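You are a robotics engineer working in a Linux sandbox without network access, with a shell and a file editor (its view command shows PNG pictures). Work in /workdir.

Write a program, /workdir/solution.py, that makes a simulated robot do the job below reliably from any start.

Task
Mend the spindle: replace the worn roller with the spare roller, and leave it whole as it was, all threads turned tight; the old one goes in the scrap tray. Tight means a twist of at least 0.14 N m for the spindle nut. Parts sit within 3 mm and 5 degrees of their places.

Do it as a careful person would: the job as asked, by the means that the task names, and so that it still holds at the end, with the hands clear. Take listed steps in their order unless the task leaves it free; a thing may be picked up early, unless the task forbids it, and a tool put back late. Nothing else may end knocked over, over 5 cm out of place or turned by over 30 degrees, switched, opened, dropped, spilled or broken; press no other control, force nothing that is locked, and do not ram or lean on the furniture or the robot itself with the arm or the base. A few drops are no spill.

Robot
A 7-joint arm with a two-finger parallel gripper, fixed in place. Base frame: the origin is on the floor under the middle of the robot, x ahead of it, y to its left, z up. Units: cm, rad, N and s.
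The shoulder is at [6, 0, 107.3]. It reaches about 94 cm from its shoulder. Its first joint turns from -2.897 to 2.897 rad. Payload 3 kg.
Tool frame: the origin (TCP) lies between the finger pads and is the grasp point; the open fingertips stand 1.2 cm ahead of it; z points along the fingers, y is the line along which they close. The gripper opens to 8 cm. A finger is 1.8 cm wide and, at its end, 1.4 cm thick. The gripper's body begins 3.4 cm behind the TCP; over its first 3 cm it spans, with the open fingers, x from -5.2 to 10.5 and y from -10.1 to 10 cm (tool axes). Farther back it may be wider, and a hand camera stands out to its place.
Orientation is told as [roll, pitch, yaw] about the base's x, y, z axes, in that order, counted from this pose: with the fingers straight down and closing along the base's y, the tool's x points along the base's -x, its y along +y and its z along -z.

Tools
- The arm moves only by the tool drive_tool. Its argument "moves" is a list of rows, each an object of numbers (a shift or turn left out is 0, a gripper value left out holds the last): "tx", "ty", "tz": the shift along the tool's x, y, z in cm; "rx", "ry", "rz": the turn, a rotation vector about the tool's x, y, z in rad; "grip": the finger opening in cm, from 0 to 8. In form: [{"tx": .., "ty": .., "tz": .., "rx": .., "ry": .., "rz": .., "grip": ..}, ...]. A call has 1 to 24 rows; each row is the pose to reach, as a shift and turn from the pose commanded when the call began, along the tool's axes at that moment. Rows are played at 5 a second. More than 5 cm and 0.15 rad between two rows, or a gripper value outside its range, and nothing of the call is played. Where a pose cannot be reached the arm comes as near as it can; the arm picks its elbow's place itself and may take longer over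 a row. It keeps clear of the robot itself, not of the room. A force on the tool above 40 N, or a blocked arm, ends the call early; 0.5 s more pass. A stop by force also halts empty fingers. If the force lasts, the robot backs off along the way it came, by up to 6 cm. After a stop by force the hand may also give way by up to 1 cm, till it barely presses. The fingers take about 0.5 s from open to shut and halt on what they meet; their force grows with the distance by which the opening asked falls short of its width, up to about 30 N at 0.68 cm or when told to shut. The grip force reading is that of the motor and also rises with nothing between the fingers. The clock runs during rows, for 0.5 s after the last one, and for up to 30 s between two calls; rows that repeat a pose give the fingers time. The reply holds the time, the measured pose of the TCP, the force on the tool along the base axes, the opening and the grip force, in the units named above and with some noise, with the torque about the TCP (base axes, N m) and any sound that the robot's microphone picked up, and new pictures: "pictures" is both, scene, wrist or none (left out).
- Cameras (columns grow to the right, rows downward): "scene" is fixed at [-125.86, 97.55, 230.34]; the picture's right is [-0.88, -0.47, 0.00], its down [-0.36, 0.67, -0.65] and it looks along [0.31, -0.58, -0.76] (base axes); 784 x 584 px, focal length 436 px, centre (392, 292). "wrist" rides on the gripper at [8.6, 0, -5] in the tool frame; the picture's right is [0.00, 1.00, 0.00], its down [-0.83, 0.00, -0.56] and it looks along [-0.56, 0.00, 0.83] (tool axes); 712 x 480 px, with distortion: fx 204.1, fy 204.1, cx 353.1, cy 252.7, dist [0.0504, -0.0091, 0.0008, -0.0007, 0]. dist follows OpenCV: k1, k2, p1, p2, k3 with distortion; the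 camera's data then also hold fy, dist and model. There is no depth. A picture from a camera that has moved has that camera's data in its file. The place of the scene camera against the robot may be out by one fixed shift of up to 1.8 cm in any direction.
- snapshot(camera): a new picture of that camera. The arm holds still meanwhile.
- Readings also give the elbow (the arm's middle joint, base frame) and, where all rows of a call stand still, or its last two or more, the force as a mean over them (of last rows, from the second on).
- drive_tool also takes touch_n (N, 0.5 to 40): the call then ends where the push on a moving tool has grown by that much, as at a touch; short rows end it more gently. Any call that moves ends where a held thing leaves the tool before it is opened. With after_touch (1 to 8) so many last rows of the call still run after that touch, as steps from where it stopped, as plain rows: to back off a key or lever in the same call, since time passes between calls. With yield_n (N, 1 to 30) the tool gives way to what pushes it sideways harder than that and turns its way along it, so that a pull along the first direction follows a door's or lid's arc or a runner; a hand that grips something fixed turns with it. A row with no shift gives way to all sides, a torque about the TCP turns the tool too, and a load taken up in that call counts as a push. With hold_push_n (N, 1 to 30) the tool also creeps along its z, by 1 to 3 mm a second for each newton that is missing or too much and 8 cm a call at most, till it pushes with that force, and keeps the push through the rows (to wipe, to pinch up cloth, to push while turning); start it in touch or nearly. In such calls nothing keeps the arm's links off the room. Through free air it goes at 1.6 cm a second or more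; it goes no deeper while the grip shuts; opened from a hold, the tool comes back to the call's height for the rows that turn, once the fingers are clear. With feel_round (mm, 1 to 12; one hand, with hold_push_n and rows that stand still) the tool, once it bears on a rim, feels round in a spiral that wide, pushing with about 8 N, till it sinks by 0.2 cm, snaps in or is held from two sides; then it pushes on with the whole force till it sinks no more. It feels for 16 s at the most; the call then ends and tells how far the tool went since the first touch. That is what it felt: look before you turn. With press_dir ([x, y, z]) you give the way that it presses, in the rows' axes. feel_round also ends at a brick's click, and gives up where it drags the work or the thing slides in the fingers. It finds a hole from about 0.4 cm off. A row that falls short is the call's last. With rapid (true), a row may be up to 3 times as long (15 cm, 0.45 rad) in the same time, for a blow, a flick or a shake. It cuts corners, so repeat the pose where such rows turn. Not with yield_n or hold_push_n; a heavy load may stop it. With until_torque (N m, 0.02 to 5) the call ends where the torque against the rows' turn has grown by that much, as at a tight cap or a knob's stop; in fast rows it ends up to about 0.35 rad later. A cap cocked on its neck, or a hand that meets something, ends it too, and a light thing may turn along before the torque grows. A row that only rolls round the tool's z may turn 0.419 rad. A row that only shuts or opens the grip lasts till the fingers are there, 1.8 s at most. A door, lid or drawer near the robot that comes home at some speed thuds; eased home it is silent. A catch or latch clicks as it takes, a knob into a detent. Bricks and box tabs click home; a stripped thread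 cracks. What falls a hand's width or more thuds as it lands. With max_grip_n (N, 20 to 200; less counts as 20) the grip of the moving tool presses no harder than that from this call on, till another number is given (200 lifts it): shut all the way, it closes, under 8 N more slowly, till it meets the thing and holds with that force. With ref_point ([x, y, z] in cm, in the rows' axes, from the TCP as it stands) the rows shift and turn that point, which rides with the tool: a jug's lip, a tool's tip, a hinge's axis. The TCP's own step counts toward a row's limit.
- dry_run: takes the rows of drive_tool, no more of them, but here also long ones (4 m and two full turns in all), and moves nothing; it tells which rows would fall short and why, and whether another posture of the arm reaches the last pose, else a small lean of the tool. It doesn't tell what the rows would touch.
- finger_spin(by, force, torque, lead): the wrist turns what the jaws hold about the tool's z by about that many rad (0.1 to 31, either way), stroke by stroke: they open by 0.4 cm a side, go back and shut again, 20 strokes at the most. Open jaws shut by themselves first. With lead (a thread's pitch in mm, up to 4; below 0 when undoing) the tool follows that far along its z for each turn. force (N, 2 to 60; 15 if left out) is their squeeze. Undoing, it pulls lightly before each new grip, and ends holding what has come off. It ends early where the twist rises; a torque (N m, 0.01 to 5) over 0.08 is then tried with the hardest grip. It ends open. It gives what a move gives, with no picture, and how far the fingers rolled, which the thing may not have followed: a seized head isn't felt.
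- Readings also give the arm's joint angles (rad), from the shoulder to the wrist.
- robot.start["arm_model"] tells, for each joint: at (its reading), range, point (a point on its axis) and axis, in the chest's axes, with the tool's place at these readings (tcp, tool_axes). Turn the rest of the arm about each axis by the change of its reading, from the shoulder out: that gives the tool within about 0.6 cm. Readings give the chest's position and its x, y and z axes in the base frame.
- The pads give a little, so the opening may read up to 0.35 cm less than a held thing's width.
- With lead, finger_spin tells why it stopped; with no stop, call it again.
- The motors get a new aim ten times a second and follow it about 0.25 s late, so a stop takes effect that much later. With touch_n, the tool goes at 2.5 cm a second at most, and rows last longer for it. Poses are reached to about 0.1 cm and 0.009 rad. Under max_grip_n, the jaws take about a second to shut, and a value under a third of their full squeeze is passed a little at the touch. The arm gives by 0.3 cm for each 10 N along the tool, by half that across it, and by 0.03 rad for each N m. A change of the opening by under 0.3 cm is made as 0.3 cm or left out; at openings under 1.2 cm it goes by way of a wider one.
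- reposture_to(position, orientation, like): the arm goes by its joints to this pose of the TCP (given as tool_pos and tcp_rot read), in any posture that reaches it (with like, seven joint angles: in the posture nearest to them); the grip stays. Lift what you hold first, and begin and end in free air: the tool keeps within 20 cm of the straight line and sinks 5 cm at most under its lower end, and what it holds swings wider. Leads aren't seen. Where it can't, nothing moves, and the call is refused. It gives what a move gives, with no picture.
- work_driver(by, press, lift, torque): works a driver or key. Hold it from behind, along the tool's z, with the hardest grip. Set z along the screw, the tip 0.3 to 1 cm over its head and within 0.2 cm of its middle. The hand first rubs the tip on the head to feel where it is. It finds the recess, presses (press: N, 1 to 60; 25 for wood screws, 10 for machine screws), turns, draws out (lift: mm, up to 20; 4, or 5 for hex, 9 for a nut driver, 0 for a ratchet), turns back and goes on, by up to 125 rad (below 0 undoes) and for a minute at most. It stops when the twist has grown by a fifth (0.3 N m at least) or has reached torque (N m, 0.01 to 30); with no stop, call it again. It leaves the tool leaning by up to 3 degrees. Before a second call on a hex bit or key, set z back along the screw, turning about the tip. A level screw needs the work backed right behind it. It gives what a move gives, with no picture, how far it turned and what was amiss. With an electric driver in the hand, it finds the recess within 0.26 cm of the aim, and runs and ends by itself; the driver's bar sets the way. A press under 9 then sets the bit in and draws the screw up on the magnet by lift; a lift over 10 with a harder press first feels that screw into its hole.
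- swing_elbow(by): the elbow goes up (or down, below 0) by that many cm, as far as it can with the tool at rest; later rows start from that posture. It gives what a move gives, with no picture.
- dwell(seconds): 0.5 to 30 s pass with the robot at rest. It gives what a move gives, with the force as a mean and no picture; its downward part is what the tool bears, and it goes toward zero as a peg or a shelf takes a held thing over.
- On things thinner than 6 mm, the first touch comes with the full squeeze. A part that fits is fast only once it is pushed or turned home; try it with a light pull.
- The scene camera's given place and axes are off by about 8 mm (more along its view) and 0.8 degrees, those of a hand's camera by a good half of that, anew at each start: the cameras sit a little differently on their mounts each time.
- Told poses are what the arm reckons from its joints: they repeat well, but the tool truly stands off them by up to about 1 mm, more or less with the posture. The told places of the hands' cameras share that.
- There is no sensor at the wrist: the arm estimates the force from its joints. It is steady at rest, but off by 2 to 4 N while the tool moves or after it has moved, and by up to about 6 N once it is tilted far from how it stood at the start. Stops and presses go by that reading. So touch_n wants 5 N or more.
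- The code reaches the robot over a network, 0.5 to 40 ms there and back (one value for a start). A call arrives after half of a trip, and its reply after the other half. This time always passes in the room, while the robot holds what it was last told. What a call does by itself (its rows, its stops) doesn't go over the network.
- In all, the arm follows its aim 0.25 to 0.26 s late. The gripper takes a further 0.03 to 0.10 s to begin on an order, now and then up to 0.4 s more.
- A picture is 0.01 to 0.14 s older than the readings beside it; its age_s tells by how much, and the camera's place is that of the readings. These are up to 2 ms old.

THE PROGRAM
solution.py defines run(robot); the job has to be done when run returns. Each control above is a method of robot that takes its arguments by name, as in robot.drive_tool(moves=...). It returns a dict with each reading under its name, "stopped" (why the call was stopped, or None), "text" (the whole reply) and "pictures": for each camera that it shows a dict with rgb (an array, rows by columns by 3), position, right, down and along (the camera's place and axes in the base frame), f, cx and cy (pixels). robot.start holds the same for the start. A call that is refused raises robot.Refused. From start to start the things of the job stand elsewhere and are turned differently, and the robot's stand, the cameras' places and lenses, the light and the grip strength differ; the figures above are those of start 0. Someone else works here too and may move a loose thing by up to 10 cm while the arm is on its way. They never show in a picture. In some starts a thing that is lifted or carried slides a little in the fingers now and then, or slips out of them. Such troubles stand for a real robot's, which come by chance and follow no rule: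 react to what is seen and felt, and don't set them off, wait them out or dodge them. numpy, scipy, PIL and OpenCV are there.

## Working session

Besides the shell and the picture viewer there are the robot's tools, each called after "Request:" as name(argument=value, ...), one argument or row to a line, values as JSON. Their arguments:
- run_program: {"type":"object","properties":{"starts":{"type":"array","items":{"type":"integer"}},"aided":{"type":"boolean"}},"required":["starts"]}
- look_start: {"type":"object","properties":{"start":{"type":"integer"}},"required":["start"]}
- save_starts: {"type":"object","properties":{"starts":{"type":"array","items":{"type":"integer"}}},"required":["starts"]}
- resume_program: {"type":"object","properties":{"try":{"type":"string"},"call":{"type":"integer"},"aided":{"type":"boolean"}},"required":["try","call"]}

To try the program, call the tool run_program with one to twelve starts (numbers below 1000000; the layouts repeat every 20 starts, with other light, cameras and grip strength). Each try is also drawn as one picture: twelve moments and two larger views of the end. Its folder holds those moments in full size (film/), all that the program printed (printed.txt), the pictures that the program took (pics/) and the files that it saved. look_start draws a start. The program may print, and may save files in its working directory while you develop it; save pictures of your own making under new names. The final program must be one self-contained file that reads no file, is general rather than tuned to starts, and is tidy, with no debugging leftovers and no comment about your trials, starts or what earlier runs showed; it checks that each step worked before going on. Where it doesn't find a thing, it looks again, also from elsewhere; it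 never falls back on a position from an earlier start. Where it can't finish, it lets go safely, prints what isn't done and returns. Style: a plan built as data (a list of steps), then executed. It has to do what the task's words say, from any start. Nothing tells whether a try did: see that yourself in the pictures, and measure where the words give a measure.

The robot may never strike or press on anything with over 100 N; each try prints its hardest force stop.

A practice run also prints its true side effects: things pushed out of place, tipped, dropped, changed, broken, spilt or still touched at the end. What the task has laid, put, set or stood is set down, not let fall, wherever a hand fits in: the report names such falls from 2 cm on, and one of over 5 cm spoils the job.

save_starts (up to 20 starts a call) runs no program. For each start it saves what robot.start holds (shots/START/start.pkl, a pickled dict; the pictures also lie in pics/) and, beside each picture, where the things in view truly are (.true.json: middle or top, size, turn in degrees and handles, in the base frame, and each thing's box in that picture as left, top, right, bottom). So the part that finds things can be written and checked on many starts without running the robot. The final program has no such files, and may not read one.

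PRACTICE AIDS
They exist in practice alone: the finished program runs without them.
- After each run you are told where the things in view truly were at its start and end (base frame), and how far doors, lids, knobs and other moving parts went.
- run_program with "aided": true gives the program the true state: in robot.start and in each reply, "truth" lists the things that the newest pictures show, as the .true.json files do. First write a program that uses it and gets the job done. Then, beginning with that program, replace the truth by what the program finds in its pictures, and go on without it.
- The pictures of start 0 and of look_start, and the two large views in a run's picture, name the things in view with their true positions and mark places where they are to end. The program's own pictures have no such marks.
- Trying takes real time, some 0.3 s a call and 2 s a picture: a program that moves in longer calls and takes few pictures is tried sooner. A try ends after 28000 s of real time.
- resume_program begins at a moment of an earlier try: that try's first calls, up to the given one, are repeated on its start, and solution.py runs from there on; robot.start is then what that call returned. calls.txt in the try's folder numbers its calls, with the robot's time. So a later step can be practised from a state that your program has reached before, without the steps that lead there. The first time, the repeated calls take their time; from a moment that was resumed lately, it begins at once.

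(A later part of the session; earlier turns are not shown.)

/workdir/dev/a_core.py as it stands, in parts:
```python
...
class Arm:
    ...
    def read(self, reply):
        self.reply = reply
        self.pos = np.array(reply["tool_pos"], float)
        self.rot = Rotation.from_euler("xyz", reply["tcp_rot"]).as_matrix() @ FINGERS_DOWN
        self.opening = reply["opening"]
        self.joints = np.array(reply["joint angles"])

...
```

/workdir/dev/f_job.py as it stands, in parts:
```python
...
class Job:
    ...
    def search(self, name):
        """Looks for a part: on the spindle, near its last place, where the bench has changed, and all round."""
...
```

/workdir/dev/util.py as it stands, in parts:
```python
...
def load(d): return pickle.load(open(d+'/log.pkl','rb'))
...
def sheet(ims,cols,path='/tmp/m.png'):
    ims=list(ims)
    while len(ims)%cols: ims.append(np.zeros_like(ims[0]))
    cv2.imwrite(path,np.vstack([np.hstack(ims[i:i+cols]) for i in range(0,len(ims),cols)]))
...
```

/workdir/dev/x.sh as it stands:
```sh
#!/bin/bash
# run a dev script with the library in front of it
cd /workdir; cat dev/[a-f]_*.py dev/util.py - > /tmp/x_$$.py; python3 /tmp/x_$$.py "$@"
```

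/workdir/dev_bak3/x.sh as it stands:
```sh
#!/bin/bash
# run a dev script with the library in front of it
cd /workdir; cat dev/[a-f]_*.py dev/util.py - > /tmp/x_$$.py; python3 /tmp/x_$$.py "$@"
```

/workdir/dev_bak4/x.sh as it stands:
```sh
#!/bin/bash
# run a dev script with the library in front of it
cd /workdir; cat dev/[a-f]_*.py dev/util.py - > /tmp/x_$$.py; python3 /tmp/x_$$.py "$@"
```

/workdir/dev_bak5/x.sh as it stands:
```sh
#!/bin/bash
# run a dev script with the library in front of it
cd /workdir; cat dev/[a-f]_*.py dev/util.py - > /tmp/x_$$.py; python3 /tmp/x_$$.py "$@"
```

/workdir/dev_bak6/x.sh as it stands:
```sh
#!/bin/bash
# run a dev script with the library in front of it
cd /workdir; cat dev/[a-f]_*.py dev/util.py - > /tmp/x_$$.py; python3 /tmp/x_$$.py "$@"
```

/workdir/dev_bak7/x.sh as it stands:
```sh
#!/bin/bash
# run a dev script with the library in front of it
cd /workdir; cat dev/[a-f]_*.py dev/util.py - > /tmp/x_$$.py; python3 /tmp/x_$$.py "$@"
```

Request:
run_program(
  starts=[2113,2118,3041,3042,3045,3046,3048,3049,3051,3054,3056,3057],
)

```text
start 2113: the program ran to its end; ended at 2063 s after 740 calls; force stops 0; side effects: sp spacer1 on the floor; picture: runs/041_start2113/film.png
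truly, at the start (base frame, cm): rubber roller middle [60.2, 50.0, 79.3], turned -90.0 degrees; nylon spacer middle [60.2, 50.0, 81.6], turned -90.0 degrees; spare roller middle [50.4, 36.0, 75.7], turned 131.0 degrees; nylon spacer middle [60.2, 50.0, 86.2], turned -90.0 degrees; rubber roller middle [60.2, 50.0, 88.5], turned -90.0 degrees; steel collar middle [60.2, 50.0, 90.7], turned -90.0 degrees; bronze bush middle [60.2, 50.0, 91.8], turned -90.0 degrees; spindle nut middle [60.2, 50.0, 93.1], turned -90.0 degrees; worn roller middle [60.2, 50.0, 83.9], turned -90.0 degrees; scrap tray top [60.2, 65.0, 74.4], turned -90.0 degrees; jotter middle [49.7, 15.5, 74.8], turned -87.0 degrees
truly, at the end (base frame, cm): rubber roller middle [60.2, 50.0, 79.3], turned -90.0 degrees; nylon spacer middle [60.2, 50.0, 81.6], turned -90.0 degrees; spare roller middle [60.2, 50.0, 83.9], turned 149.0 degrees; rubber roller middle [63.7, 31.0, 75.7], turned -92.0 degrees; steel collar middle [46.7, 57.6, 74.5], turned -90.0 degrees; bronze bush middle [49.7, 65.4, 74.9], turned 77.0 degrees; spindle nut middle [48.1, 48.6, 74.7], turned 76.0 degrees; worn roller middle [59.7, 65.0, 76.1], turned -61.0 degrees; scrap tray top [60.2, 65.0, 74.4], turned -90.0 degrees; scrap tray middle [60.2, 65.0, 75.5], turned -90.0 degrees
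truly, parts that move: brown mailer left inner wall turns from 90 (shut) to 0 (open) degrees: 0 at the start, 0 to 0 on the way, 0 at the end; brown mailer left wall top turns from 90 (shut) to 0 (open) degrees: 0 at the start, 0 to 0 on the way, 0 at the end; brown mailer left outer wall turns from 90 (shut) to 0 (open) degrees: -0 at the start, -0 to -0 on the way, -0 at the end; brown mailer left front ear turns from 90 (shut) to 0 (open) degrees: -0 at the start, -0 to -0 on the way, -0 at the end; brown mailer front wall turns from 90 (shut) to 0 (open) degrees: 0 at the start, 0 to 0 on the way, 0 at the end; brown mailer left back ear turns from 90 (shut) to 0 (open) degrees: 0 at the start, 0 to 0 on the way, 0 at the end; brown mailer back wall turns from 90 (shut) to 0 (open) degrees: -0 at the start, -0 to -0 on the way, -0 at the end
Stopped: the fingers missed the spacer. Not done: put back the spacer; put back the upper roller; put back the collar; put back the bush; screw the nut tight; check the tray; take the hand away

start 2118: the program ran to its end; ended at 903 s after 339 calls; force stops 0; side effects: none; picture: runs/041_start2118/film.png
truly, at the start (base frame, cm): rubber roller middle [25.0, 65.2, 79.3], turned 0.0 degrees; nylon spacer middle [25.0, 65.2, 81.6], turned 0.0 degrees; spare roller middle [34.7, 66.4, 75.7], turned 11.0 degrees; nylon spacer middle [25.0, 65.2, 86.2], turned 0.0 degrees; rubber roller middle [25.0, 65.2, 88.5], turned 0.0 degrees; spindle nut middle [25.0, 65.2, 93.1], turned 0.0 degrees; worn roller middle [25.0, 65.2, 83.9], turned 0.0 degrees; scrap tray top [29.3, 53.3, 74.4], turned 79.0 degrees
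truly, at the end (base frame, cm): rubber roller middle [25.0, 65.2, 79.3], turned 0.0 degrees; spare roller middle [25.0, 65.2, 83.9], turned -147.0 degrees; rubber roller middle [25.0, 65.2, 88.5], turned -1.0 degrees; steel collar middle [25.0, 65.2, 90.7], turned 0.0 degrees; bronze bush middle [25.0, 65.2, 91.8], turned -11.0 degrees; spindle nut middle [25.0, 65.2, 93.1], turned 97.0 degrees; worn roller middle [29.2, 53.3, 76.1], turned 4.0 degrees; scrap tray top [29.3, 53.3, 74.4], turned 79.0 degrees; scrap tray middle [29.3, 53.3, 75.5], turned 79.0 degrees
truly, parts that move: brown mailer left inner wall turns from 90 (shut) to 0 (open) degrees: 0 at the start, 0 to 0 on the way, 0 at the end
The spindle is mended.

start 3041: the program ran to its end; ended at 918 s after 360 calls; force stops 0; side effects: none; picture: runs/041_start3041/film.png
truly, at the start (base frame, cm): rubber roller middle [14.3, 56.7, 79.3], turned -45.0 degrees; spare roller middle [33.4, 38.1, 75.7], turned 23.0 degrees; rubber roller middle [14.3, 56.7, 88.5], turned -45.0 degrees; steel collar middle [14.3, 56.7, 90.7], turned -45.0 degrees; bronze bush middle [14.3, 56.7, 91.8], turned -45.0 degrees; spindle nut middle [14.3, 56.7, 93.1], turned -45.0 degrees; worn roller middle [14.3, 56.7, 83.9], turned -45.0 degrees; scrap tray top [3.7, 67.3, 74.4], turned -45.0 degrees
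truly, at the end (base frame, cm): rubber roller middle [14.3, 56.7, 79.3], turned -45.0 degrees; spare roller middle [14.3, 56.7, 83.9], turned 50.0 degrees; rubber roller middle [14.3, 56.7, 88.5], turned -46.0 degrees; steel collar middle [14.3, 56.7, 90.7], turned -49.0 degrees; bronze bush middle [14.3, 56.7, 91.8], turned -46.0 degrees; spindle nut middle [14.3, 56.7, 93.1], turned -60.0 degrees; worn roller middle [3.2, 67.3, 76.1], turned -35.0 degrees; scrap tray top [3.7, 67.3, 74.4], turned -45.0 degrees; scrap tray middle [3.7, 67.3, 75.5], turned -45.0 degrees
truly, parts that move: brown mailer left wall top turns from 90 (shut) to 0 (open) degrees: 0 at the start, 0 to 0 on the way, 0 at the end; brown mailer left inner wall turns from 90 (shut) to 0 (open) degrees: 0 at the start, 0 to 0 on the way, 0 at the end; brown mailer left outer wall turns from 90 (shut) to 0 (open) degrees: -0 at the start, -0 to -0 on the way, -0 at the end; brown mailer left back ear turns from 90 (shut) to 0 (open) degrees: 0 at the start, 0 to 0 on the way, 0 at the end; brown mailer left front ear turns from 90 (shut) to 0 (open) degrees: -0 at the start, -0 to -0 on the way, -0 at the end; brown mailer left lid wing turns from 90 (shut) to 0 (open) degrees: 0 at the start, 0 to 0 on the way, 0 at the end
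The spindle is mended.

start 3042: the program ran to its end; ended at 978 s after 352 calls; force stops 0; side effects: none; picture: runs/041_start3042/film.png
truly, at the start (base frame, cm): rubber roller middle [0.0, 70.2, 79.3], turned 0.0 degrees; spare roller middle [10.5, 75.7, 75.7], turned 52.0 degrees; rubber roller middle [0.0, 70.2, 88.5], turned 0.0 degrees; steel collar middle [0.0, 70.2, 90.7], turned 0.0 degrees; bronze bush middle [0.0, 70.2, 91.8], turned 0.0 degrees; spindle nut middle [0.0, 70.2, 93.1], turned 0.0 degrees; worn roller middle [0.0, 70.2, 83.9], turned 0.0 degrees; scrap tray top [-0.9, 59.4, 74.4], turned -162.0 degrees
truly, at the end (base frame, cm): rubber roller middle [0.0, 70.2, 79.3], turned 0.0 degrees; spare roller middle [0.0, 70.2, 83.9], turned -82.0 degrees; rubber roller middle [0.0, 70.2, 88.5], turned 0.0 degrees; steel collar middle [0.0, 70.2, 90.7], turned 0.0 degrees; bronze bush middle [0.0, 70.2, 91.8], turned 1.0 degrees; spindle nut middle [0.0, 70.2, 93.1], turned -19.0 degrees; worn roller middle [-1.3, 59.2, 76.1], turned 2.0 degrees; scrap tray top [-0.9, 59.4, 74.4], turned -162.0 degrees; scrap tray middle [-0.9, 59.4, 75.5], turned -162.0 degrees
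truly, parts that move: brown mailer left inner wall turns from 90 (shut) to 0 (open) degrees: 0 at the start, 0 to 0 on the way, 0 at the end; brown mailer left wall top turns from 90 (shut) to 0 (open) degrees: 0 at the start, 0 to 0 on the way, 0 at the end; brown mailer left outer wall turns from 90 (shut) to 0 (open) degrees: -0 at the start, -0 to -0 on the way, -0 at the end; brown mailer left front ear turns from 90 (shut) to 0 (open) degrees: -0 at the start, -0 to -0 on the way, -0 at the end
The spindle is mended.

start 3045: the program ran to its end; ended at 958 s after 351 calls; force stops 0; side effects: none; picture: runs/041_start3045/film.png
truly, at the start (base frame, cm): rubber roller middle [35.5, 63.8, 79.3], turned -45.0 degrees; spare roller middle [46.4, 53.9, 75.7], turned -108.0 degrees; rubber roller middle [35.5, 63.8, 88.5], turned -45.0 degrees; steel collar middle [35.5, 63.8, 90.7], turned -45.0 degrees; bronze bush middle [35.5, 63.8, 91.8], turned -45.0 degrees; spindle nut middle [35.5, 63.8, 93.1], turned -45.0 degrees; worn roller middle [35.5, 63.8, 83.9], turned -45.0 degrees; scrap tray top [24.9, 74.4, 74.4], turned -45.0 degrees
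truly, at the end (base frame, cm): rubber roller middle [35.5, 63.8, 79.3], turned -45.0 degrees; spare roller middle [35.5, 63.8, 83.9], turned 84.0 degrees; rubber roller middle [35.5, 63.8, 88.5], turned -44.0 degrees; steel collar middle [35.5, 63.8, 90.7], turned -45.0 degrees; bronze bush middle [35.5, 63.8, 91.8], turned -43.0 degrees; spindle nut middle [35.5, 63.8, 93.1], turned -48.0 degrees; worn roller middle [24.8, 74.3, 76.1], turned -34.0 degrees; scrap tray top [24.9, 74.4, 74.4], turned -45.0 degrees; scrap tray middle [24.9, 74.4, 75.5], turned -45.0 degrees
truly, parts that move: brown mailer left front ear turns from 90 (shut) to 0 (open) degrees: -0 at the start, -0 to -0 on the way, -0 at the end; brown mailer left inner wall turns from 90 (shut) to 0 (open) degrees: 0 at the start, 0 to 0 on the way, 0 at the end; brown mailer left outer wall turns from 90 (shut) to 0 (open) degrees: -0 at the start, -0 to -0 on the way, -0 at the end; brown mailer left back ear turns from 90 (shut) to 0 (open) degrees: 0 at the start, 0 to 0 on the way, 0 at the end; brown mailer left wall top turns from 90 (shut) to 0 (open) degrees: 0 at the start, 0 to 0 on the way, 0 at the end
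The spindle is mended.

start 3046: the program ran to its end; ended at 915 s after 355 calls; force stops 0; side effects: none; picture: runs/041_start3046/film.png
truly, at the start (base frame, cm): rubber roller middle [20.0, 70.2, 79.3], turned 0.0 degrees; nylon spacer middle [20.0, 70.2, 81.6], turned 0.0 degrees; spare roller middle [8.9, 71.4, 75.7], turned -105.0 degrees; nylon spacer middle [20.0, 70.2, 86.2], turned 0.0 degrees; rubber roller middle [20.0, 70.2, 88.5], turned 0.0 degrees; steel collar middle [20.0, 70.2, 90.7], turned 0.0 degrees; bronze bush middle [20.0, 70.2, 91.8], turned 0.0 degrees; spindle nut middle [20.0, 70.2, 93.1], turned 0.0 degrees; worn roller middle [20.0, 70.2, 83.9], turned 0.0 degrees; scrap tray top [36.7, 72.5, 74.4], turned 154.0 degrees
truly, at the end (base frame, cm): rubber roller middle [20.0, 70.2, 79.3], turned 0.0 degrees; spare roller middle [20.0, 70.2, 83.9], turned -115.0 degrees; rubber roller middle [20.0, 70.2, 88.5], turned 16.0 degrees; steel collar middle [20.0, 70.2, 90.7], turned 5.0 degrees; bronze bush middle [20.0, 70.2, 91.8], turned 11.0 degrees; spindle nut middle [20.0, 70.2, 93.1], turned -8.0 degrees; worn roller middle [36.4, 72.2, 76.1], turned 24.0 degrees; scrap tray top [36.7, 72.5, 74.4], turned 154.0 degrees; scrap tray middle [36.7, 72.5, 75.5], turned 154.0 degrees; leaflet middle [33.9, 102.6, 87.3], turned 9.0 degrees; diary middle [54.5, 71.5, 74.8], turned -2.0 degrees; jotter middle [54.5, 59.7, 74.8], turned 3.0 degrees; planner middle [54.5, 83.3, 74.8], turned 4.0 degrees
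truly, parts that move: brown mailer left inner wall turns from 90 (shut) to 0 (open) degrees: 0 at the start, 0 to 0 on the way, 0 at the end; brown mailer left wall top turns from 90 (shut) to 0 (open) degrees: 0 at the start, 0 to 0 on the way, 0 at the end; brown mailer left outer wall turns from 90 (shut) to 0 (open) degrees: -0 at the start, -0 to -0 on the way, -0 at the end; brown mailer left back ear turns from 90 (shut) to 0 (open) degrees: 0 at the start, 0 to 0 on the way, 0 at the end
The spindle is mended.

start 3048: the program ran to its end; ended at 930 s after 351 calls; force stops 0; side effects: none; picture: runs/041_start3048/film.png
truly, at the start (base frame, cm): rubber roller middle [49.6, -56.7, 79.3], turned -135.0 degrees; spare roller middle [25.7, -57.7, 75.7], turned -150.0 degrees; rubber roller middle [49.6, -56.7, 88.5], turned -135.0 degrees; steel collar middle [49.6, -56.7, 90.7], turned -135.0 degrees; bronze bush middle [49.6, -56.7, 91.8], turned -135.0 degrees; spindle nut middle [49.6, -56.7, 93.1], turned -135.0 degrees; worn roller middle [49.6, -56.7, 83.9], turned -135.0 degrees; scrap tray top [60.2, -46.1, 74.4], turned -135.0 degrees
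truly, at the end (base frame, cm): rubber roller middle [49.6, -56.7, 79.3], turned -135.0 degrees; spare roller middle [49.6, -56.7, 83.9], turned -130.0 degrees; rubber roller middle [49.6, -56.7, 88.5], turned -134.0 degrees; steel collar middle [49.6, -56.7, 90.7], turned -135.0 degrees; bronze bush middle [49.7, -56.7, 91.8], turned -135.0 degrees; spindle nut middle [49.6, -56.7, 93.1], turned -77.0 degrees; worn roller middle [60.0, -45.8, 76.1], turned -112.0 degrees; scrap tray top [60.3, -46.1, 74.4], turned -135.0 degrees; scrap tray middle [60.3, -46.1, 75.5], turned -135.0 degrees
truly, parts that move: brown mailer left inner wall turns from 90 (shut) to 0 (open) degrees: 0 at the start, 0 to 0 on the way, 0 at the end; brown mailer left wall top turns from 90 (shut) to 0 (open) degrees: 0 at the start, 0 to 0 on the way, 0 at the end; brown mailer left outer wall turns from 90 (shut) to 0 (open) degrees: -0 at the start, -0 to -0 on the way, -0 at the end; brown mailer left front ear turns from 90 (shut) to 0 (open) degrees: -0 at the start, -0 to -0 on the way, -0 at the end; brown mailer left back ear turns from 90 (shut) to 0 (open) degrees: 0 at the start, 0 to 0 on the way, 0 at the end
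The spindle is mended.

start 3049: the program ran to its end; ended at 1024 s after 360 calls; force stops 0; side effects: none; picture: runs/041_start3049/film.png
truly, at the start (base frame, cm): rubber roller middle [20.0, 70.2, 79.3], turned 0.0 degrees; spare roller middle [10.7, 70.9, 75.7], turned -131.0 degrees; nylon spacer middle [20.0, 70.2, 86.2], turned 0.0 degrees; rubber roller middle [20.0, 70.2, 88.5], turned 0.0 degrees; steel collar middle [20.0, 70.2, 90.7], turned 0.0 degrees; bronze bush middle [20.0, 70.2, 91.8], turned 0.0 degrees; spindle nut middle [20.0, 70.2, 93.1], turned 0.0 degrees; worn roller middle [20.0, 70.2, 83.9], turned 0.0 degrees; scrap tray top [21.8, 59.9, 74.4], turned -88.0 degrees
truly, at the end (base frame, cm): rubber roller middle [20.0, 70.2, 79.3], turned 0.0 degrees; spare roller middle [20.0, 70.2, 83.9], turned -134.0 degrees; rubber roller middle [20.0, 70.2, 88.5], turned 1.0 degrees; steel collar middle [20.0, 70.2, 90.7], turned 1.0 degrees; bronze bush middle [20.1, 70.2, 91.8], turned -22.0 degrees; spindle nut middle [20.0, 70.2, 93.1], turned -6.0 degrees; worn roller middle [21.6, 59.9, 76.1], turned 9.0 degrees; scrap tray top [21.8, 59.9, 74.4], turned -88.0 degrees; scrap tray middle [21.8, 59.9, 75.5], turned -88.0 degrees
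truly, parts that move: brown mailer left inner wall turns from 90 (shut) to 0 (open) degrees: 0 at the start, 0 to 0 on the way, 0 at the end; brown mailer left outer wall turns from 90 (shut) to 0 (open) degrees: -0 at the start, -0 to -0 on the way, -0 at the end; brown mailer left front ear turns from 90 (shut) to 0 (open) degrees: -0 at the start, -0 to -0 on the way, -0 at the end; brown mailer left back ear turns from 90 (shut) to 0 (open) degrees: 0 at the start, 0 to 0 on the way, 0 at the end; brown mailer left lid wing turns from 90 (shut) to 0 (open) degrees: 0 at the start, 0 to 0 on the way, 0 at the end
The spindle is mended.

start 3051: the program ran to its end; ended at 975 s after 372 calls; force stops 0; side effects: none; picture: runs/041_start3051/film.png
truly, at the start (base frame, cm): rubber roller middle [28.4, 56.7, 79.3], turned -45.0 degrees; spare roller middle [26.7, 70.8, 75.7], turned 58.0 degrees; rubber roller middle [28.4, 56.7, 88.5], turned -45.0 degrees; steel collar middle [28.4, 56.7, 90.7], turned -45.0 degrees; bronze bush middle [28.4, 56.7, 91.8], turned -45.0 degrees; spindle nut middle [28.4, 56.7, 93.1], turned -45.0 degrees; worn roller middle [28.4, 56.7, 83.9], turned -45.0 degrees; scrap tray top [17.8, 67.3, 74.4], turned -45.0 degrees
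truly, at the end (base frame, cm): rubber roller middle [28.4, 56.7, 79.3], turned -45.0 degrees; spare roller middle [28.4, 56.7, 83.9], turned 53.0 degrees; rubber roller middle [28.5, 56.7, 88.5], turned -45.0 degrees; steel collar middle [28.4, 56.7, 90.7], turned -46.0 degrees; bronze bush middle [28.5, 56.7, 91.8], turned -46.0 degrees; spindle nut middle [28.4, 56.7, 93.1], turned -21.0 degrees; worn roller middle [17.8, 67.5, 76.1], turned -34.0 degrees; scrap tray top [17.8, 67.4, 74.4], turned -45.0 degrees; scrap tray middle [17.8, 67.4, 75.5], turned -45.0 degrees
truly, parts that move: brown mailer left front ear turns from 90 (shut) to 0 (open) degrees: -0 at the start, -0 to -0 on the way, -0 at the end; brown mailer left inner wall turns from 90 (shut) to 0 (open) degrees: 0 at the start, 0 to 0 on the way, 0 at the end; brown mailer left outer wall turns from 90 (shut) to 0 (open) degrees: -0 at the start, -0 to -0 on the way, -0 at the end; brown mailer left wall top turns from 90 (shut) to 0 (open) degrees: 0 at the start, 0 to 0 on the way, 0 at the end; brown mailer left back ear turns from 90 (shut) to 0 (open) degrees: 0 at the start, 0 to 0 on the way, 0 at the end; brown mailer left lid wing turns from 90 (shut) to 0 (open) degrees: 0 at the start, 0 to 0 on the way, 0 at the end
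The spindle is mended.

start 3054: the program ran to its end; ended at 936 s after 368 calls; force stops 0; side effects: none; picture: runs/041_start3054/film.png
truly, at the start (base frame, cm): rubber roller middle [53.2, 46.1, 79.3], turned -45.0 degrees; spare roller middle [37.4, 41.0, 75.7], turned -55.0 degrees; rubber roller middle [53.2, 46.1, 88.5], turned -45.0 degrees; steel collar middle [53.2, 46.1, 90.7], turned -45.0 degrees; bronze bush middle [53.2, 46.1, 91.8], turned -45.0 degrees; spindle nut middle [53.2, 46.1, 93.1], turned -45.0 degrees; worn roller middle [53.2, 46.1, 83.9], turned -45.0 degrees; scrap tray top [42.6, 56.7, 74.4], turned -45.0 degrees; scrap tray middle [42.6, 56.7, 75.5], turned -45.0 degrees
truly, at the end (base frame, cm): rubber roller middle [53.2, 46.1, 79.3], turned -45.0 degrees; spare roller middle [53.2, 46.1, 83.9], turned -62.0 degrees; rubber roller middle [53.2, 46.1, 88.5], turned -45.0 degrees; steel collar middle [53.2, 46.1, 90.7], turned -49.0 degrees; bronze bush middle [53.1, 46.1, 91.8], turned -40.0 degrees; spindle nut middle [53.2, 46.1, 93.1], turned -51.0 degrees; worn roller middle [42.5, 56.8, 76.1], turned -22.0 degrees; scrap tray top [42.6, 56.7, 74.4], turned -45.0 degrees; scrap tray middle [42.6, 56.7, 75.5], turned -45.0 degrees; leaflet middle [71.5, 57.9, 87.3], turned -47.0 degrees
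truly, parts that move: brown mailer left inner wall turns from 90 (shut) to 0 (open) degrees: 0 at the start, 0 to 0 on the way, 0 at the end; brown mailer left wall top turns from 90 (shut) to 0 (open) degrees: 0 at the start, 0 to 0 on the way, 0 at the end; brown mailer left outer wall turns from 90 (shut) to 0 (open) degrees: -0 at the start, -0 to -0 on the way, -0 at the end; brown mailer left front ear turns from 90 (shut) to 0 (open) degrees: -0 at the start, -0 to -0 on the way, -0 at the end; brown mailer left back ear turns from 90 (shut) to 0 (open) degrees: 0 at the start, 0 to 0 on the way, 0 at the end
The spindle is mended.

start 3056: the program ran to its end; ended at 973 s after 362 calls; force stops 0; side effects: none; picture: runs/041_start3056/film.png
truly, at the start (base frame, cm): rubber roller middle [53.2, 60.2, 79.3], turned -45.0 degrees; nylon spacer middle [53.2, 60.2, 81.6], turned -45.0 degrees; spare roller middle [55.9, 42.3, 75.7], turned -66.0 degrees; nylon spacer middle [53.2, 60.2, 86.2], turned -45.0 degrees; rubber roller middle [53.2, 60.2, 88.5], turned -45.0 degrees; steel collar middle [53.2, 60.2, 90.7], turned -45.0 degrees; bronze bush middle [53.2, 60.2, 91.8], turned -45.0 degrees; spindle nut middle [53.2, 60.2, 93.1], turned -45.0 degrees; worn roller middle [53.2, 60.2, 83.9], turned -45.0 degrees; scrap tray top [42.6, 70.9, 74.4], turned -45.0 degrees
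truly, at the end (base frame, cm): rubber roller middle [53.2, 60.3, 79.3], turned -45.0 degrees; spare roller middle [53.2, 60.2, 83.9], turned -54.0 degrees; rubber roller middle [53.2, 60.3, 88.5], turned -45.0 degrees; steel collar middle [53.2, 60.3, 90.7], turned -44.0 degrees; bronze bush middle [53.2, 60.2, 91.8], turned -44.0 degrees; spindle nut middle [53.2, 60.2, 93.1], turned -75.0 degrees; worn roller middle [42.4, 70.8, 76.1], turned -35.0 degrees; scrap tray top [42.6, 70.9, 74.4], turned -45.0 degrees; scrap tray middle [42.6, 70.9, 75.5], turned -45.0 degrees
truly, parts that move: brown mailer left inner wall turns from 90 (shut) to 0 (open) degrees: 0 at the start, 0 to 0 on the way, 0 at the end; brown mailer left outer wall turns from 90 (shut) to 0 (open) degrees: -0 at the start, -0 to -0 on the way, -0 at the end; brown mailer left back ear turns from 90 (shut) to 0 (open) degrees: 0 at the start, 0 to 0 on the way, 0 at the end; brown mailer left front ear turns from 90 (shut) to 0 (open) degrees: -0 at the start, -0 to -0 on the way, -0 at the end; brown mailer left wall top turns from 90 (shut) to 0 (open) degrees: 0 at the start, 0 to 0 on the way, 0 at the end; brown mailer left lid wing turns from 90 (shut) to 0 (open) degrees: 0 at the start, 0 to 0 on the way, 0 at the end
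The spindle is mended.

start 3057: the program ran to its end; ended at 1032 s after 411 calls; force stops 0; side effects: none; picture: runs/041_start3057/film.png
truly, at the start (base frame, cm): rubber roller middle [28.4, 70.9, 79.3], turned -45.0 degrees; nylon spacer middle [28.4, 70.9, 81.6], turned -45.0 degrees; spare roller middle [25.5, 53.8, 75.7], turned -122.0 degrees; nylon spacer middle [28.4, 70.9, 86.2], turned -45.0 degrees; rubber roller middle [28.4, 70.9, 88.5], turned -45.0 degrees; steel collar middle [28.4, 70.9, 90.7], turned -45.0 degrees; worn roller middle [28.4, 70.9, 83.9], turned -45.0 degrees; scrap tray top [17.8, 81.5, 74.4], turned -45.0 degrees
truly, at the end (base frame, cm): rubber roller middle [28.4, 70.9, 79.3], turned -45.0 degrees; spare roller middle [28.4, 70.9, 83.9], turned -120.0 degrees; rubber roller middle [28.4, 70.9, 88.5], turned -44.0 degrees; steel collar middle [28.4, 70.9, 90.7], turned -45.0 degrees; bronze bush middle [28.4, 70.8, 91.8], turned -56.0 degrees; spindle nut middle [28.4, 70.9, 93.1], turned -64.0 degrees; worn roller middle [17.6, 81.6, 76.1], turned -25.0 degrees; scrap tray top [17.8, 81.5, 74.4], turned -45.0 degrees; scrap tray middle [17.8, 81.5, 75.5], turned -45.0 degrees
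truly, parts that move: brown mailer left front ear turns from 90 (shut) to 0 (open) degrees: -0 at the start, -0 to -0 on the way, -0 at the end; brown mailer left inner wall turns from 90 (shut) to 0 (open) degrees: 0 at the start, 0 to 0 on the way, 0 at the end; brown mailer left wall top turns from 90 (shut) to 0 (open) degrees: 0 at the start, 0 to 0 on the way, 0 at the end; brown mailer front wall turns from 90 (shut) to 0 (open) degrees: 0 at the start, 0 to 0 on the way, 0 at the end; brown mailer left outer wall turns from 90 (shut) to 0 (open) degrees: -0 at the start, -0 to -0 on the way, -0 at the end; brown mailer left back ear turns from 90 (shut) to 0 (open) degrees: 0 at the start, 0 to 0 on the way, 0 at the end; brown mailer left lid wing turns from 90 (shut) to 0 (open) degrees: 0 at the start, 0 to 0 on the way, 0 at the end; brown mailer lid turns from 90 (shut) to 0 (open) degrees: -0 at the start, -0 to -0 on the way, -0 at the end
The spindle is mended.
```

```bash
cd /workdir; grep "SLIP\|TROUBLE\|EVENT drive\|search\|astray\|novelty\|close \|closed\|choose\|set down" runs/041_start2113/notes.txt | sed -n 28,110p | cut -c1-190; for d in runs/041_*; do echo $d $(grep -c SLIP $d/notes.txt) $(grep -c TROUBLE $d/notes.txt) $(grep -c astray $d/notes.txt); done
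```

```text
c143 p30 t427 SLIP spacer [47.97 65.12 87.64]
c144 p30 t428 EVENT drive_tool None [47.98 65.12 87.64] ['heard: thud']
c151 p33 t434 search spacer 0.237 [44.54 56.44 75.06] [0.87 0.50 0.00]
c160 p37 t457 novelty 0.201 [69.20 59.20 75.06]
c166 p39 t466 astray spacer [69.20 59.20 75.06] 2 0.112 [66.35 56.24 75.06] [0.50 0.87 0.00]
c166 p39 t466 novelty 0.047 [68.80 34.80 75.06]
c166 p39 t466 novelty 0.046 [57.60 34.80 75.06]
c168 p40 t468 search spacer 0.224 [48.75 56.45 75.06] [-0.87 0.50 0.00]
c170 p41 t483 search spacer 0.204 [65.38 29.71 75.06] [0.97 0.26 0.00]
c170 p41 t483 choose spacer 11.298 [45.19 56.82 75.80] -0.443 0.200 [(np.float64(0.87), 2.0, False)]
c172 p42 t509 choose spacer 11.298 [45.19 56.82 75.80] -0.443 0.200 [(np.float64(0.87), 2.0, False)]
c175 p43 t517 close spacer 0.405 [1.47 0.71 -0.03] [0.79 0.56 0.24]
c175 p43 t517 choose spacer 9.200 [46.61 57.57 75.91] -0.345 0.200 [(np.float64(0.87), 2.0, False)]
c179 p43 t523 closed 2.000 2.460 40.000 [-1.00 1.40 1.20] [0.70 1.06 0.35 1.26 -0.29 1.06 -2.68]
c180 p43 t524 TROUBLE spacer the fingers missed the spacer
c189 p46 t534 search spacer 0.217 [45.34 48.07 75.06] [0.97 0.26 0.00]
c198 p50 t555 novelty 0.179 [69.20 59.20 75.06]
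c204 p52 t564 astray spacer [69.20 59.20 75.06] 2 0.107 [67.09 55.04 75.06] [0.71 0.71 0.00]
c204 p52 t564 novelty 0.048 [68.80 34.80 75.06]
c204 p52 t564 novelty 0.042 [57.60 34.80 75.06]
c206 p53 t567 search spacer 0.217 [45.34 48.07 75.06] [0.97 0.26 0.00]
c208 p54 t580 search spacer 0.208 [45.42 47.79 75.06] [0.97 0.26 0.00]
c210 p55 t594 search spacer 0.208 [61.79 27.58 75.06] [0.71 0.71 0.00]
c210 p55 t594 choose spacer 11.108 [45.61 48.14 75.74] -3.762 0.450 [(np.float64(0.87), 2.0, False)]
c213 p56 t624 choose spacer 11.108 [45.61 48.14 75.74] -3.762 0.450 [(np.float64(0.87), 2.0, False)]
c216 p57 t633 close spacer 0.291 [-0.45 0.92 0.15] [0.28 -0.95 -0.13]
c216 p57 t633 choose spacer 17.986 [45.06 48.42 75.88] -0.603 0.000 [(np.float64(0.0), 1.2, False)]
c223 p57 t654 closed 1.200 0.000 30.300 [-0.60 -0.20 -0.30] [0.84 0.72 0.05 1.90 -0.06 0.53 -2.50]
c224 p57 t656 TROUBLE spacer the fingers missed the spacer
c231 p60 t664 search spacer 0.209 [62.68 27.19 75.06] [0.50 0.87 0.00]
c240 p64 t685 novelty 0.190 [69.20 59.20 75.06]
c246 p66 t696 astray spacer [69.20 59.20 75.06] 2 0.106 [66.70 56.10 75.06] [-0.71 0.71 0.00]
c246 p66 t696 novelty 0.053 [56.40 32.40 75.06]
c246 p66 t696 novelty 0.044 [69.60 33.60 75.06]
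c248 p67 t698 search spacer 0.229 [62.72 27.35 75.06] [0.50 0.87 0.00]
c250 p68 t711 search spacer 0.198 [62.01 27.74 75.06] [0.50 0.87 0.00]
c252 p69 t722 search spacer 0.204 [61.77 27.66 75.06] [0.71 0.71 0.00]
c252 p69 t722 TROUBLE spacer there is no room for the hand at the spacer
c258 p72 t748 search spacer 0.196 [65.66 28.84 75.06] [-0.71 0.71 0.00]
c267 p76 t769 novelty 0.189 [69.20 59.20 75.06]
c273 p78 t779 astray spacer [69.20 59.20 75.06] 2 0.113 [65.97 56.67 75.06] [0.50 0.87 0.00]
c273 p78 t779 novelty 0.051 [69.20 34.00 75.06]
c273 p78 t779 novelty 0.050 [57.60 35.20 75.06]
c275 p79 t781 search spacer 0.229 [60.21 30.32 75.06] [1.00 0.00 0.00]
c277 p80 t796 search spacer 0.229 [60.21 30.32 75.06] [1.00 0.00 0.00]
c279 p81 t810 search spacer 0.200 [65.34 29.65 75.06] [1.00 0.00 0.00]
c279 p81 t810 choose spacer 14.847 [59.96 30.32 75.91] -0.512 0.785 [(np.float64(-0.45), 2.0, False)]
c281 p82 t832 choose spacer 14.847 [59.96 30.32 75.91] -0.512 0.785 [(np.float64(-0.45), 2.0, False)]
c284 p83 t840 close spacer 0.279 [0.28 -0.91 0.08] [0.91 0.42 -0.07]
c284 p83 t840 choose spacer 12.560 [61.03 29.67 75.85] -3.204 0.000 [(np.float64(0.87), 2.0, False)]
c291 p83 t861 closed 2.000 0.000 30.400 [-3.00 0.00 1.10] [0.66 0.73 -0.16 1.88 0.22 0.54 -0.09]
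c292 p83 t863 TROUBLE spacer the fingers missed the spacer
c301 p86 t872 search spacer 0.225 [66.17 30.26 75.06] [-0.97 0.26 0.00]
c310 p90 t891 novelty 0.200 [69.20 59.20 75.06]
c316 p92 t901 astray spacer [69.20 59.20 75.06] 2 0.108 [67.54 56.16 75.06] [0.71 0.71 0.00]
c316 p92 t901 novelty 0.062 [68.80 34.80 75.06]
c316 p92 t901 novelty 0.051 [57.60 35.20 75.06]
c318 p93 t903 search spacer 0.238 [60.53 31.25 75.06] [1.00 0.00 0.00]
c320 p94 t916 search spacer 0.238 [60.53 31.25 75.06] [1.00 0.00 0.00]
c320 p94 t916 choose spacer 17.725 [60.28 31.25 75.91] -0.522 0.785 [(np.float64(-0.45), 2.0, False)]
c322 p95 t941 choose spacer 17.725 [60.28 31.25 75.91] -0.522 0.785 [(np.float64(-0.45), 2.0, False)]
c325 p96 t949 close spacer 0.266 [-0.16 -0.28 0.06] [1.00 0.03 -0.05]
c325 p96 t949 choose spacer 14.101 [60.65 30.97 75.77] -3.626 0.450 [(np.float64(0.87), 2.0, False)]
c331 p96 t971 closed 2.000 0.000 30.100 [-1.20 1.70 3.10] [0.93 0.78 -0.41 2.10 -0.18 -0.06 0.84]
c332 p96 t973 TROUBLE spacer the fingers missed the spacer
c341 p99 t984 search spacer 0.242 [66.46 30.51 75.06] [-0.97 0.26 0.00]
c350 p103 t1005 novelty 0.189 [69.20 59.20 75.06]
c356 p105 t1014 astray spacer [69.20 59.20 75.06] 2 0.112 [66.99 56.18 75.06] [0.00 1.00 0.00]
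c356 p105 t1014 novelty 0.061 [70.00 32.80 75.06]
c356 p105 t1014 novelty 0.050 [57.60 35.20 75.06]
c358 p106 t1016 search spacer 0.242 [66.46 30.51 75.06] [-0.97 0.26 0.00]
c360 p107 t1028 search spacer 0.221 [60.67 31.38 75.06] [1.00 0.00 0.00]
c360 p107 t1028 choose spacer 13.371 [65.88 30.67 75.81] -3.877 0.000 [(np.float64(0.87), 2.0, False)]
c363 p108 t1057 choose spacer 13.371 [65.88 30.67 75.81] -3.877 0.000 [(np.float64(0.87), 2.0, False)]
c366 p109 t1065 close spacer 0.592 [-1.01 -0.09 -0.82] [-0.17 0.02 0.98]
c366 p109 t1065 TROUBLE spacer there is no room for the hand at the spacer
c375 p112 t1077 search spacer 0.215 [64.31 32.08 75.06] [0.87 0.50 0.00]
c384 p116 t1098 novelty 0.188 [69.20 59.20 75.06]
c390 p118 t1108 astray spacer [69.20 59.20 75.06] 2 0.114 [66.62 56.72 75.06] [0.97 0.26 0.00]
c390 p118 t1108 novelty 0.052 [69.20 35.20 75.06]
c390 p118 t1108 novelty 0.047 [70.40 30.00 75.06]
c392 p119 t1110 search spacer 0.216 [60.67 31.75 75.06] [1.00 0.00 0.00]
c394 p120 t1120 search spacer 0.228 [61.12 29.40 75.06] [0.87 0.50 0.00]
runs/041_start2113 4 15 9
runs/041_start2118 1 0 0
runs/041_start3041 0 0 0
runs/041_start3042 0 0 0
runs/041_start3045 1 0 0
runs/041_start3046 2 0 0
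runs/041_start3048 0 0 0
runs/041_start3049 0 0 0
runs/041_start3051 0 1 0
runs/041_start3054 1 0 0
runs/041_start3056 0 0 0
runs/041_start3057 0 1 0
```

```bash
cd /workdir; grep -n "SLIP\|TROUBLE\|EVENT drive\|search\|astray\|novelty\|close \|closed\|choose\|set down" runs/041_start2113/notes.txt | sed -n 8,29p | cut -c1-190; grep -B3 -A3 TROUBLE runs/041_start3051/notes.txt runs/041_start3057/notes.txt -h | cut -c1-170; dev/x.sh <<'EOF'
log=load('runs/041_start2113')['log']
ims=[]
for i in (29,30,31,32,35,38):
    e=log[i]; im=cv2.resize(cv2.imdecode(e['pic']['rgb'],-1)[:,:,::-1].copy(),(534,360)); cv2.putText(im,f'{i}',(4,16),0,0.6,(0,255,255),2); ims.append(im)
sheet(ims,3)
EOF
```

```text
23:c87 p19 t314 close nut 0.674 [-0.11 0.00 0.00] [0.00 0.00 1.00]
25:c95 p20 t324 closed 1.800 1.690 39.500 [-0.80 1.30 3.10] [0.72 0.74 0.04 1.34 -0.03 1.06 -2.08]
26:c96 p20 t326 choose bush 3.836 [63.18 39.50 75.51] -1.509 0.000 []
28:c99 p21 t329 choose bush 3.836 [63.18 39.50 75.51] -1.509 0.000 []
29:c101 p21 t342 set down bush [0.09 0.08 0.04] [0.20 0.60 3.30]
30:c104 p22 t344 close bush 0.632 [0.00 -0.08 0.00] [0.00 0.00 1.00]
32:c110 p23 t353 closed 2.500 2.420 39.800 [-1.10 1.60 2.10] [0.69 0.75 0.08 1.35 -0.07 1.04 -2.06]
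33:c111 p23 t356 choose collar 4.754 [46.63 57.53 75.51] -1.260 0.000 []
35:c113 p24 t358 choose collar 4.754 [46.63 57.53 75.51] -1.260 0.000 []
36:c115 p24 t370 set down collar [0.05 0.11 0.02] [-2.30 0.70 2.60]
37:c118 p25 t373 close collar 0.603 [0.06 0.00 0.00] [0.00 0.00 1.00]
39:c124 p26 t382 closed 3.200 3.040 39.500 [-2.30 -0.10 1.60] [0.67 0.77 0.10 1.36 -0.08 1.02 -2.05]
40:c125 p26 t386 choose upper roller 5.922 [63.17 30.52 77.61] -0.795 0.000 []
42:c127 p27 t389 choose upper roller 5.922 [63.17 30.52 77.61] -0.795 0.000 []
43:c129 p27 t401 set down upper roller [0.01 0.07 0.02] [-1.20 0.60 2.00]
44:c132 p28 t404 close upper roller 0.703 [0.03 -0.04 0.00] [0.00 0.00 1.00]
46:c139 p29 t415 closed 2.000 1.780 40.100 [-1.70 0.90 4.80] [1.05 0.75 -0.24 1.61 -0.94 0.71 -1.23]
47:c140 p29 t420 choose spacer 5.939 [47.94 65.09 75.76] -1.303 0.785 []
49:c142 p30 t422 choose spacer 5.939 [47.94 65.09 75.76] -1.303 0.785 []
50:c143 p30 t427 EVENT drive_tool stopped in row 5: the held thing left the tool; the commanded pose is now the measured one [47.97 65.12 87.64] ['heard: thud']
51:c143 p30 t427 SLIP spacer [47.97 65.12 87.64]
52:c144 p30 t428 EVENT drive_tool None [47.98 65.12 87.64] ['heard: thud']
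c194 p39 t553 set down spare roller [-0.10 0.05 -0.00] [1.90 -1.90 1.80]
c197 p40 t556 close spare roller 0.699 [-0.03 0.06 0.00] [0.00 0.00 1.00]
c197 p40 t556 choose spare roller -2.000 [35.56 73.37 77.18] -1.243 0.785 [(0.7853981633974483, 3.2, np.True_)]
c199 p40 t559 TROUBLE spare roller a pose is out of reach
c199 p40 t559 choose spare roller 1.000 [35.56 73.37 77.18] -1.243 0.785 [(0.7853981633974483, 3.2, np.True_)]
c203 p41 t563 choose spare roller 1.000 [35.56 73.37 77.18] -1.243 0.785 [(0.7853981633974483, 3.2, np.True_)]
c206 p42 t571 close spare roller 0.779 [-0.01 -0.03 0.00] [0.00 0.00 1.00]
--
c306 p55 t738 peck bush [0.02 0.06 0.00] True -1.470 [1.00 -0.70 1.30] 0.094
c312 p55 t744 peck bush [0.01 0.01 0.00] False -1.500 [6.10 0.50 7.80] 0.098
c314 p55 t746 seated bush 1.170 [0.50 0.10 -0.20]
c314 p55 t746 TROUBLE bush the bush sticks on the shaft
c314 p55 t746 choose bush 3.937 [22.43 60.41 75.60] -1.091 0.000 []
c317 p56 t750 tray 0.484 [17.85 81.59 -7.75]
c317 p56 t750 choose bush 3.937 [22.43 60.41 75.60] -1.091 0.000 []
```

View /tmp/m.png

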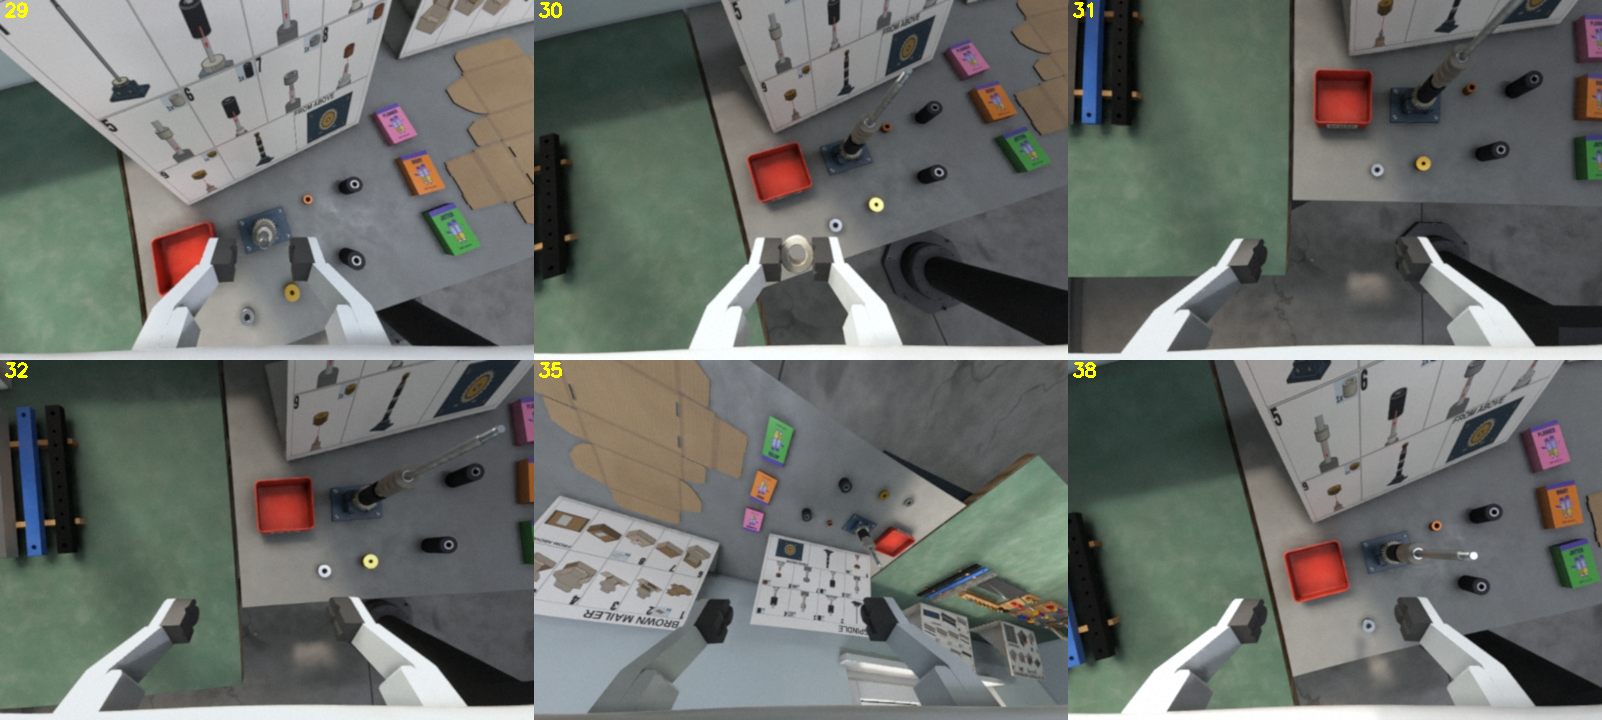

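```bash
cd /workdir; python3 - <<'EOF'
import glob,re,numpy as np,collections
rows=[]
num=r'\[(-?[\d.]+) (-?[\d.]+) (-?[\d.]+)\]'
for d in sorted(glob.glob('runs/*/notes.txt')):
    L=open(d).read().split('\n'); top=None
    for i,l in enumerate(L):
        m=re.search(r'felt \S+ '+num,l)
        if m: top=np.array(m.groups(),float)
        m=re.search(r'SLIP (.*) '+num,l)
        if m and top is not None:
            name=m.group(1); p=np.array(m.groups()[1:],float); forced='FORCED' in L[i-1] or 'FORCED' in L[i-2]
            if forced and 'FORCED' in L[i-1] and '[' not in L[i-1]: continue
            f=None
            for k in L[i+1:i+30]:
                if 'SLIP' in k or 'on spindle' in k and False: break
                m2=re.search(r'(search|astray) '+name+r' (?:\[.*?\] \d )?(-?[\d.]+) '+num,k)
                if m2 and float(m2.group(2))>0.3: f=np.array(m2.groups()[2:],float); break
                if 'closed' in k: break
            rows.append((name,p[2]-top[2]+19.87,np.hypot(*(p-top)[:2]),np.nan if f is None else np.hypot(*(f-p)[:2]),forced,d))
print(len(rows),sum(not r[4] for r in rows))
for n in sorted(set(r[0] for r in rows)):
    print(n,np.sort([round(r[3]) for r in rows if r[0]==n and r[2]>2.5 and not np.isnan(r[3])]),'unk',sum(np.isnan(r[3]) for r in rows if r[0]==n and r[2]>2.5))
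for lo,hi in ((0,8),(8,16),(16,40)):
    print(lo,hi,np.sort([round(r[3]) for r in rows if lo<=r[1]<hi and r[2]>2.5 and not np.isnan(r[3])]))
real=[r for r in rows if not r[4]]
print('real heights',np.sort([round(r[1]) for r in real]))
print('real radius',np.sort([round(r[2]) for r in real]))
EOF
```

```text
170 84
bush [ 0  0  0  0  0  0  0  1  1  1  4  4  5  5  5 18] unk 0
collar [0 0 0 0 1 1 1 3 4 4 5 7 7] unk 0
nut [ 0  0  0  0  0  0  0  0  0  0  1  1  1  1  2  2  2  2  2  2  2  2  3  4
  4  5  5  6  7  9 14] unk 3
spacer [0 0 0 0 0 1 1 1 1 1 1 2 2 2 2 3 6 6 6] unk 1
spare roller [ 0  0  0  1  2 21] unk 0
upper roller [0 0 0 0 0 0 0 0 0 0 0 1 2 2 2 4 4] unk 2
worn roller [ 5  5  9 15] unk 0
0 8 [0 0 0 0 0 0 0 0 0 1 1 1 2 4 4 5 6 7]
8 16 [ 0  0  0  0  0  0  0  0  0  0  0  0  0  0  0  1  1  2  2  2  2  4  7 18]
16 40 [ 0  0  0  0  0  0  0  0  0  0  0  0  0  0  0  0  1  1  1  1  1  1  1  1
  1  1  1  1  1  2  2  2  2  2  2  2  2  2  2  2  3  3  3  4  4  4  4  4
  5  5  5  5  5  5  5  6  6  6  7  9  9 14 15 21]
real heights [ 3  4  5  6  6  6  6  6  7  7  7  8  8  8  8  8  8  8  8  8  9  9  9  9
  9 10 11 11 11 12 12 12 14 14 15 15 16 16 17 18 19 19 19 19 20 20 20 21
 21 21 22 23 23 23 23 23 23 23 23 23 23 23 23 23 23 23 23 23 23 23 23 23
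 23 23 23 23 23 23 24 25 25 25 25 25]
real radius [ 0  0  0  0  0  0  0  0  0  0  0  4  7  7  7  7  9  9  9 10 10 11 11 11
 11 11 11 11 11 11 11 12 12 12 12 12 12 12 12 12 13 13 13 13 13 15 15 15
 15 15 15 15 15 15 15 16 16 16 16 16 16 16 17 17 17 17 17 17 17 17 18 18
 19 19 19 19 20 20 21 21 26 27 47 47]
```

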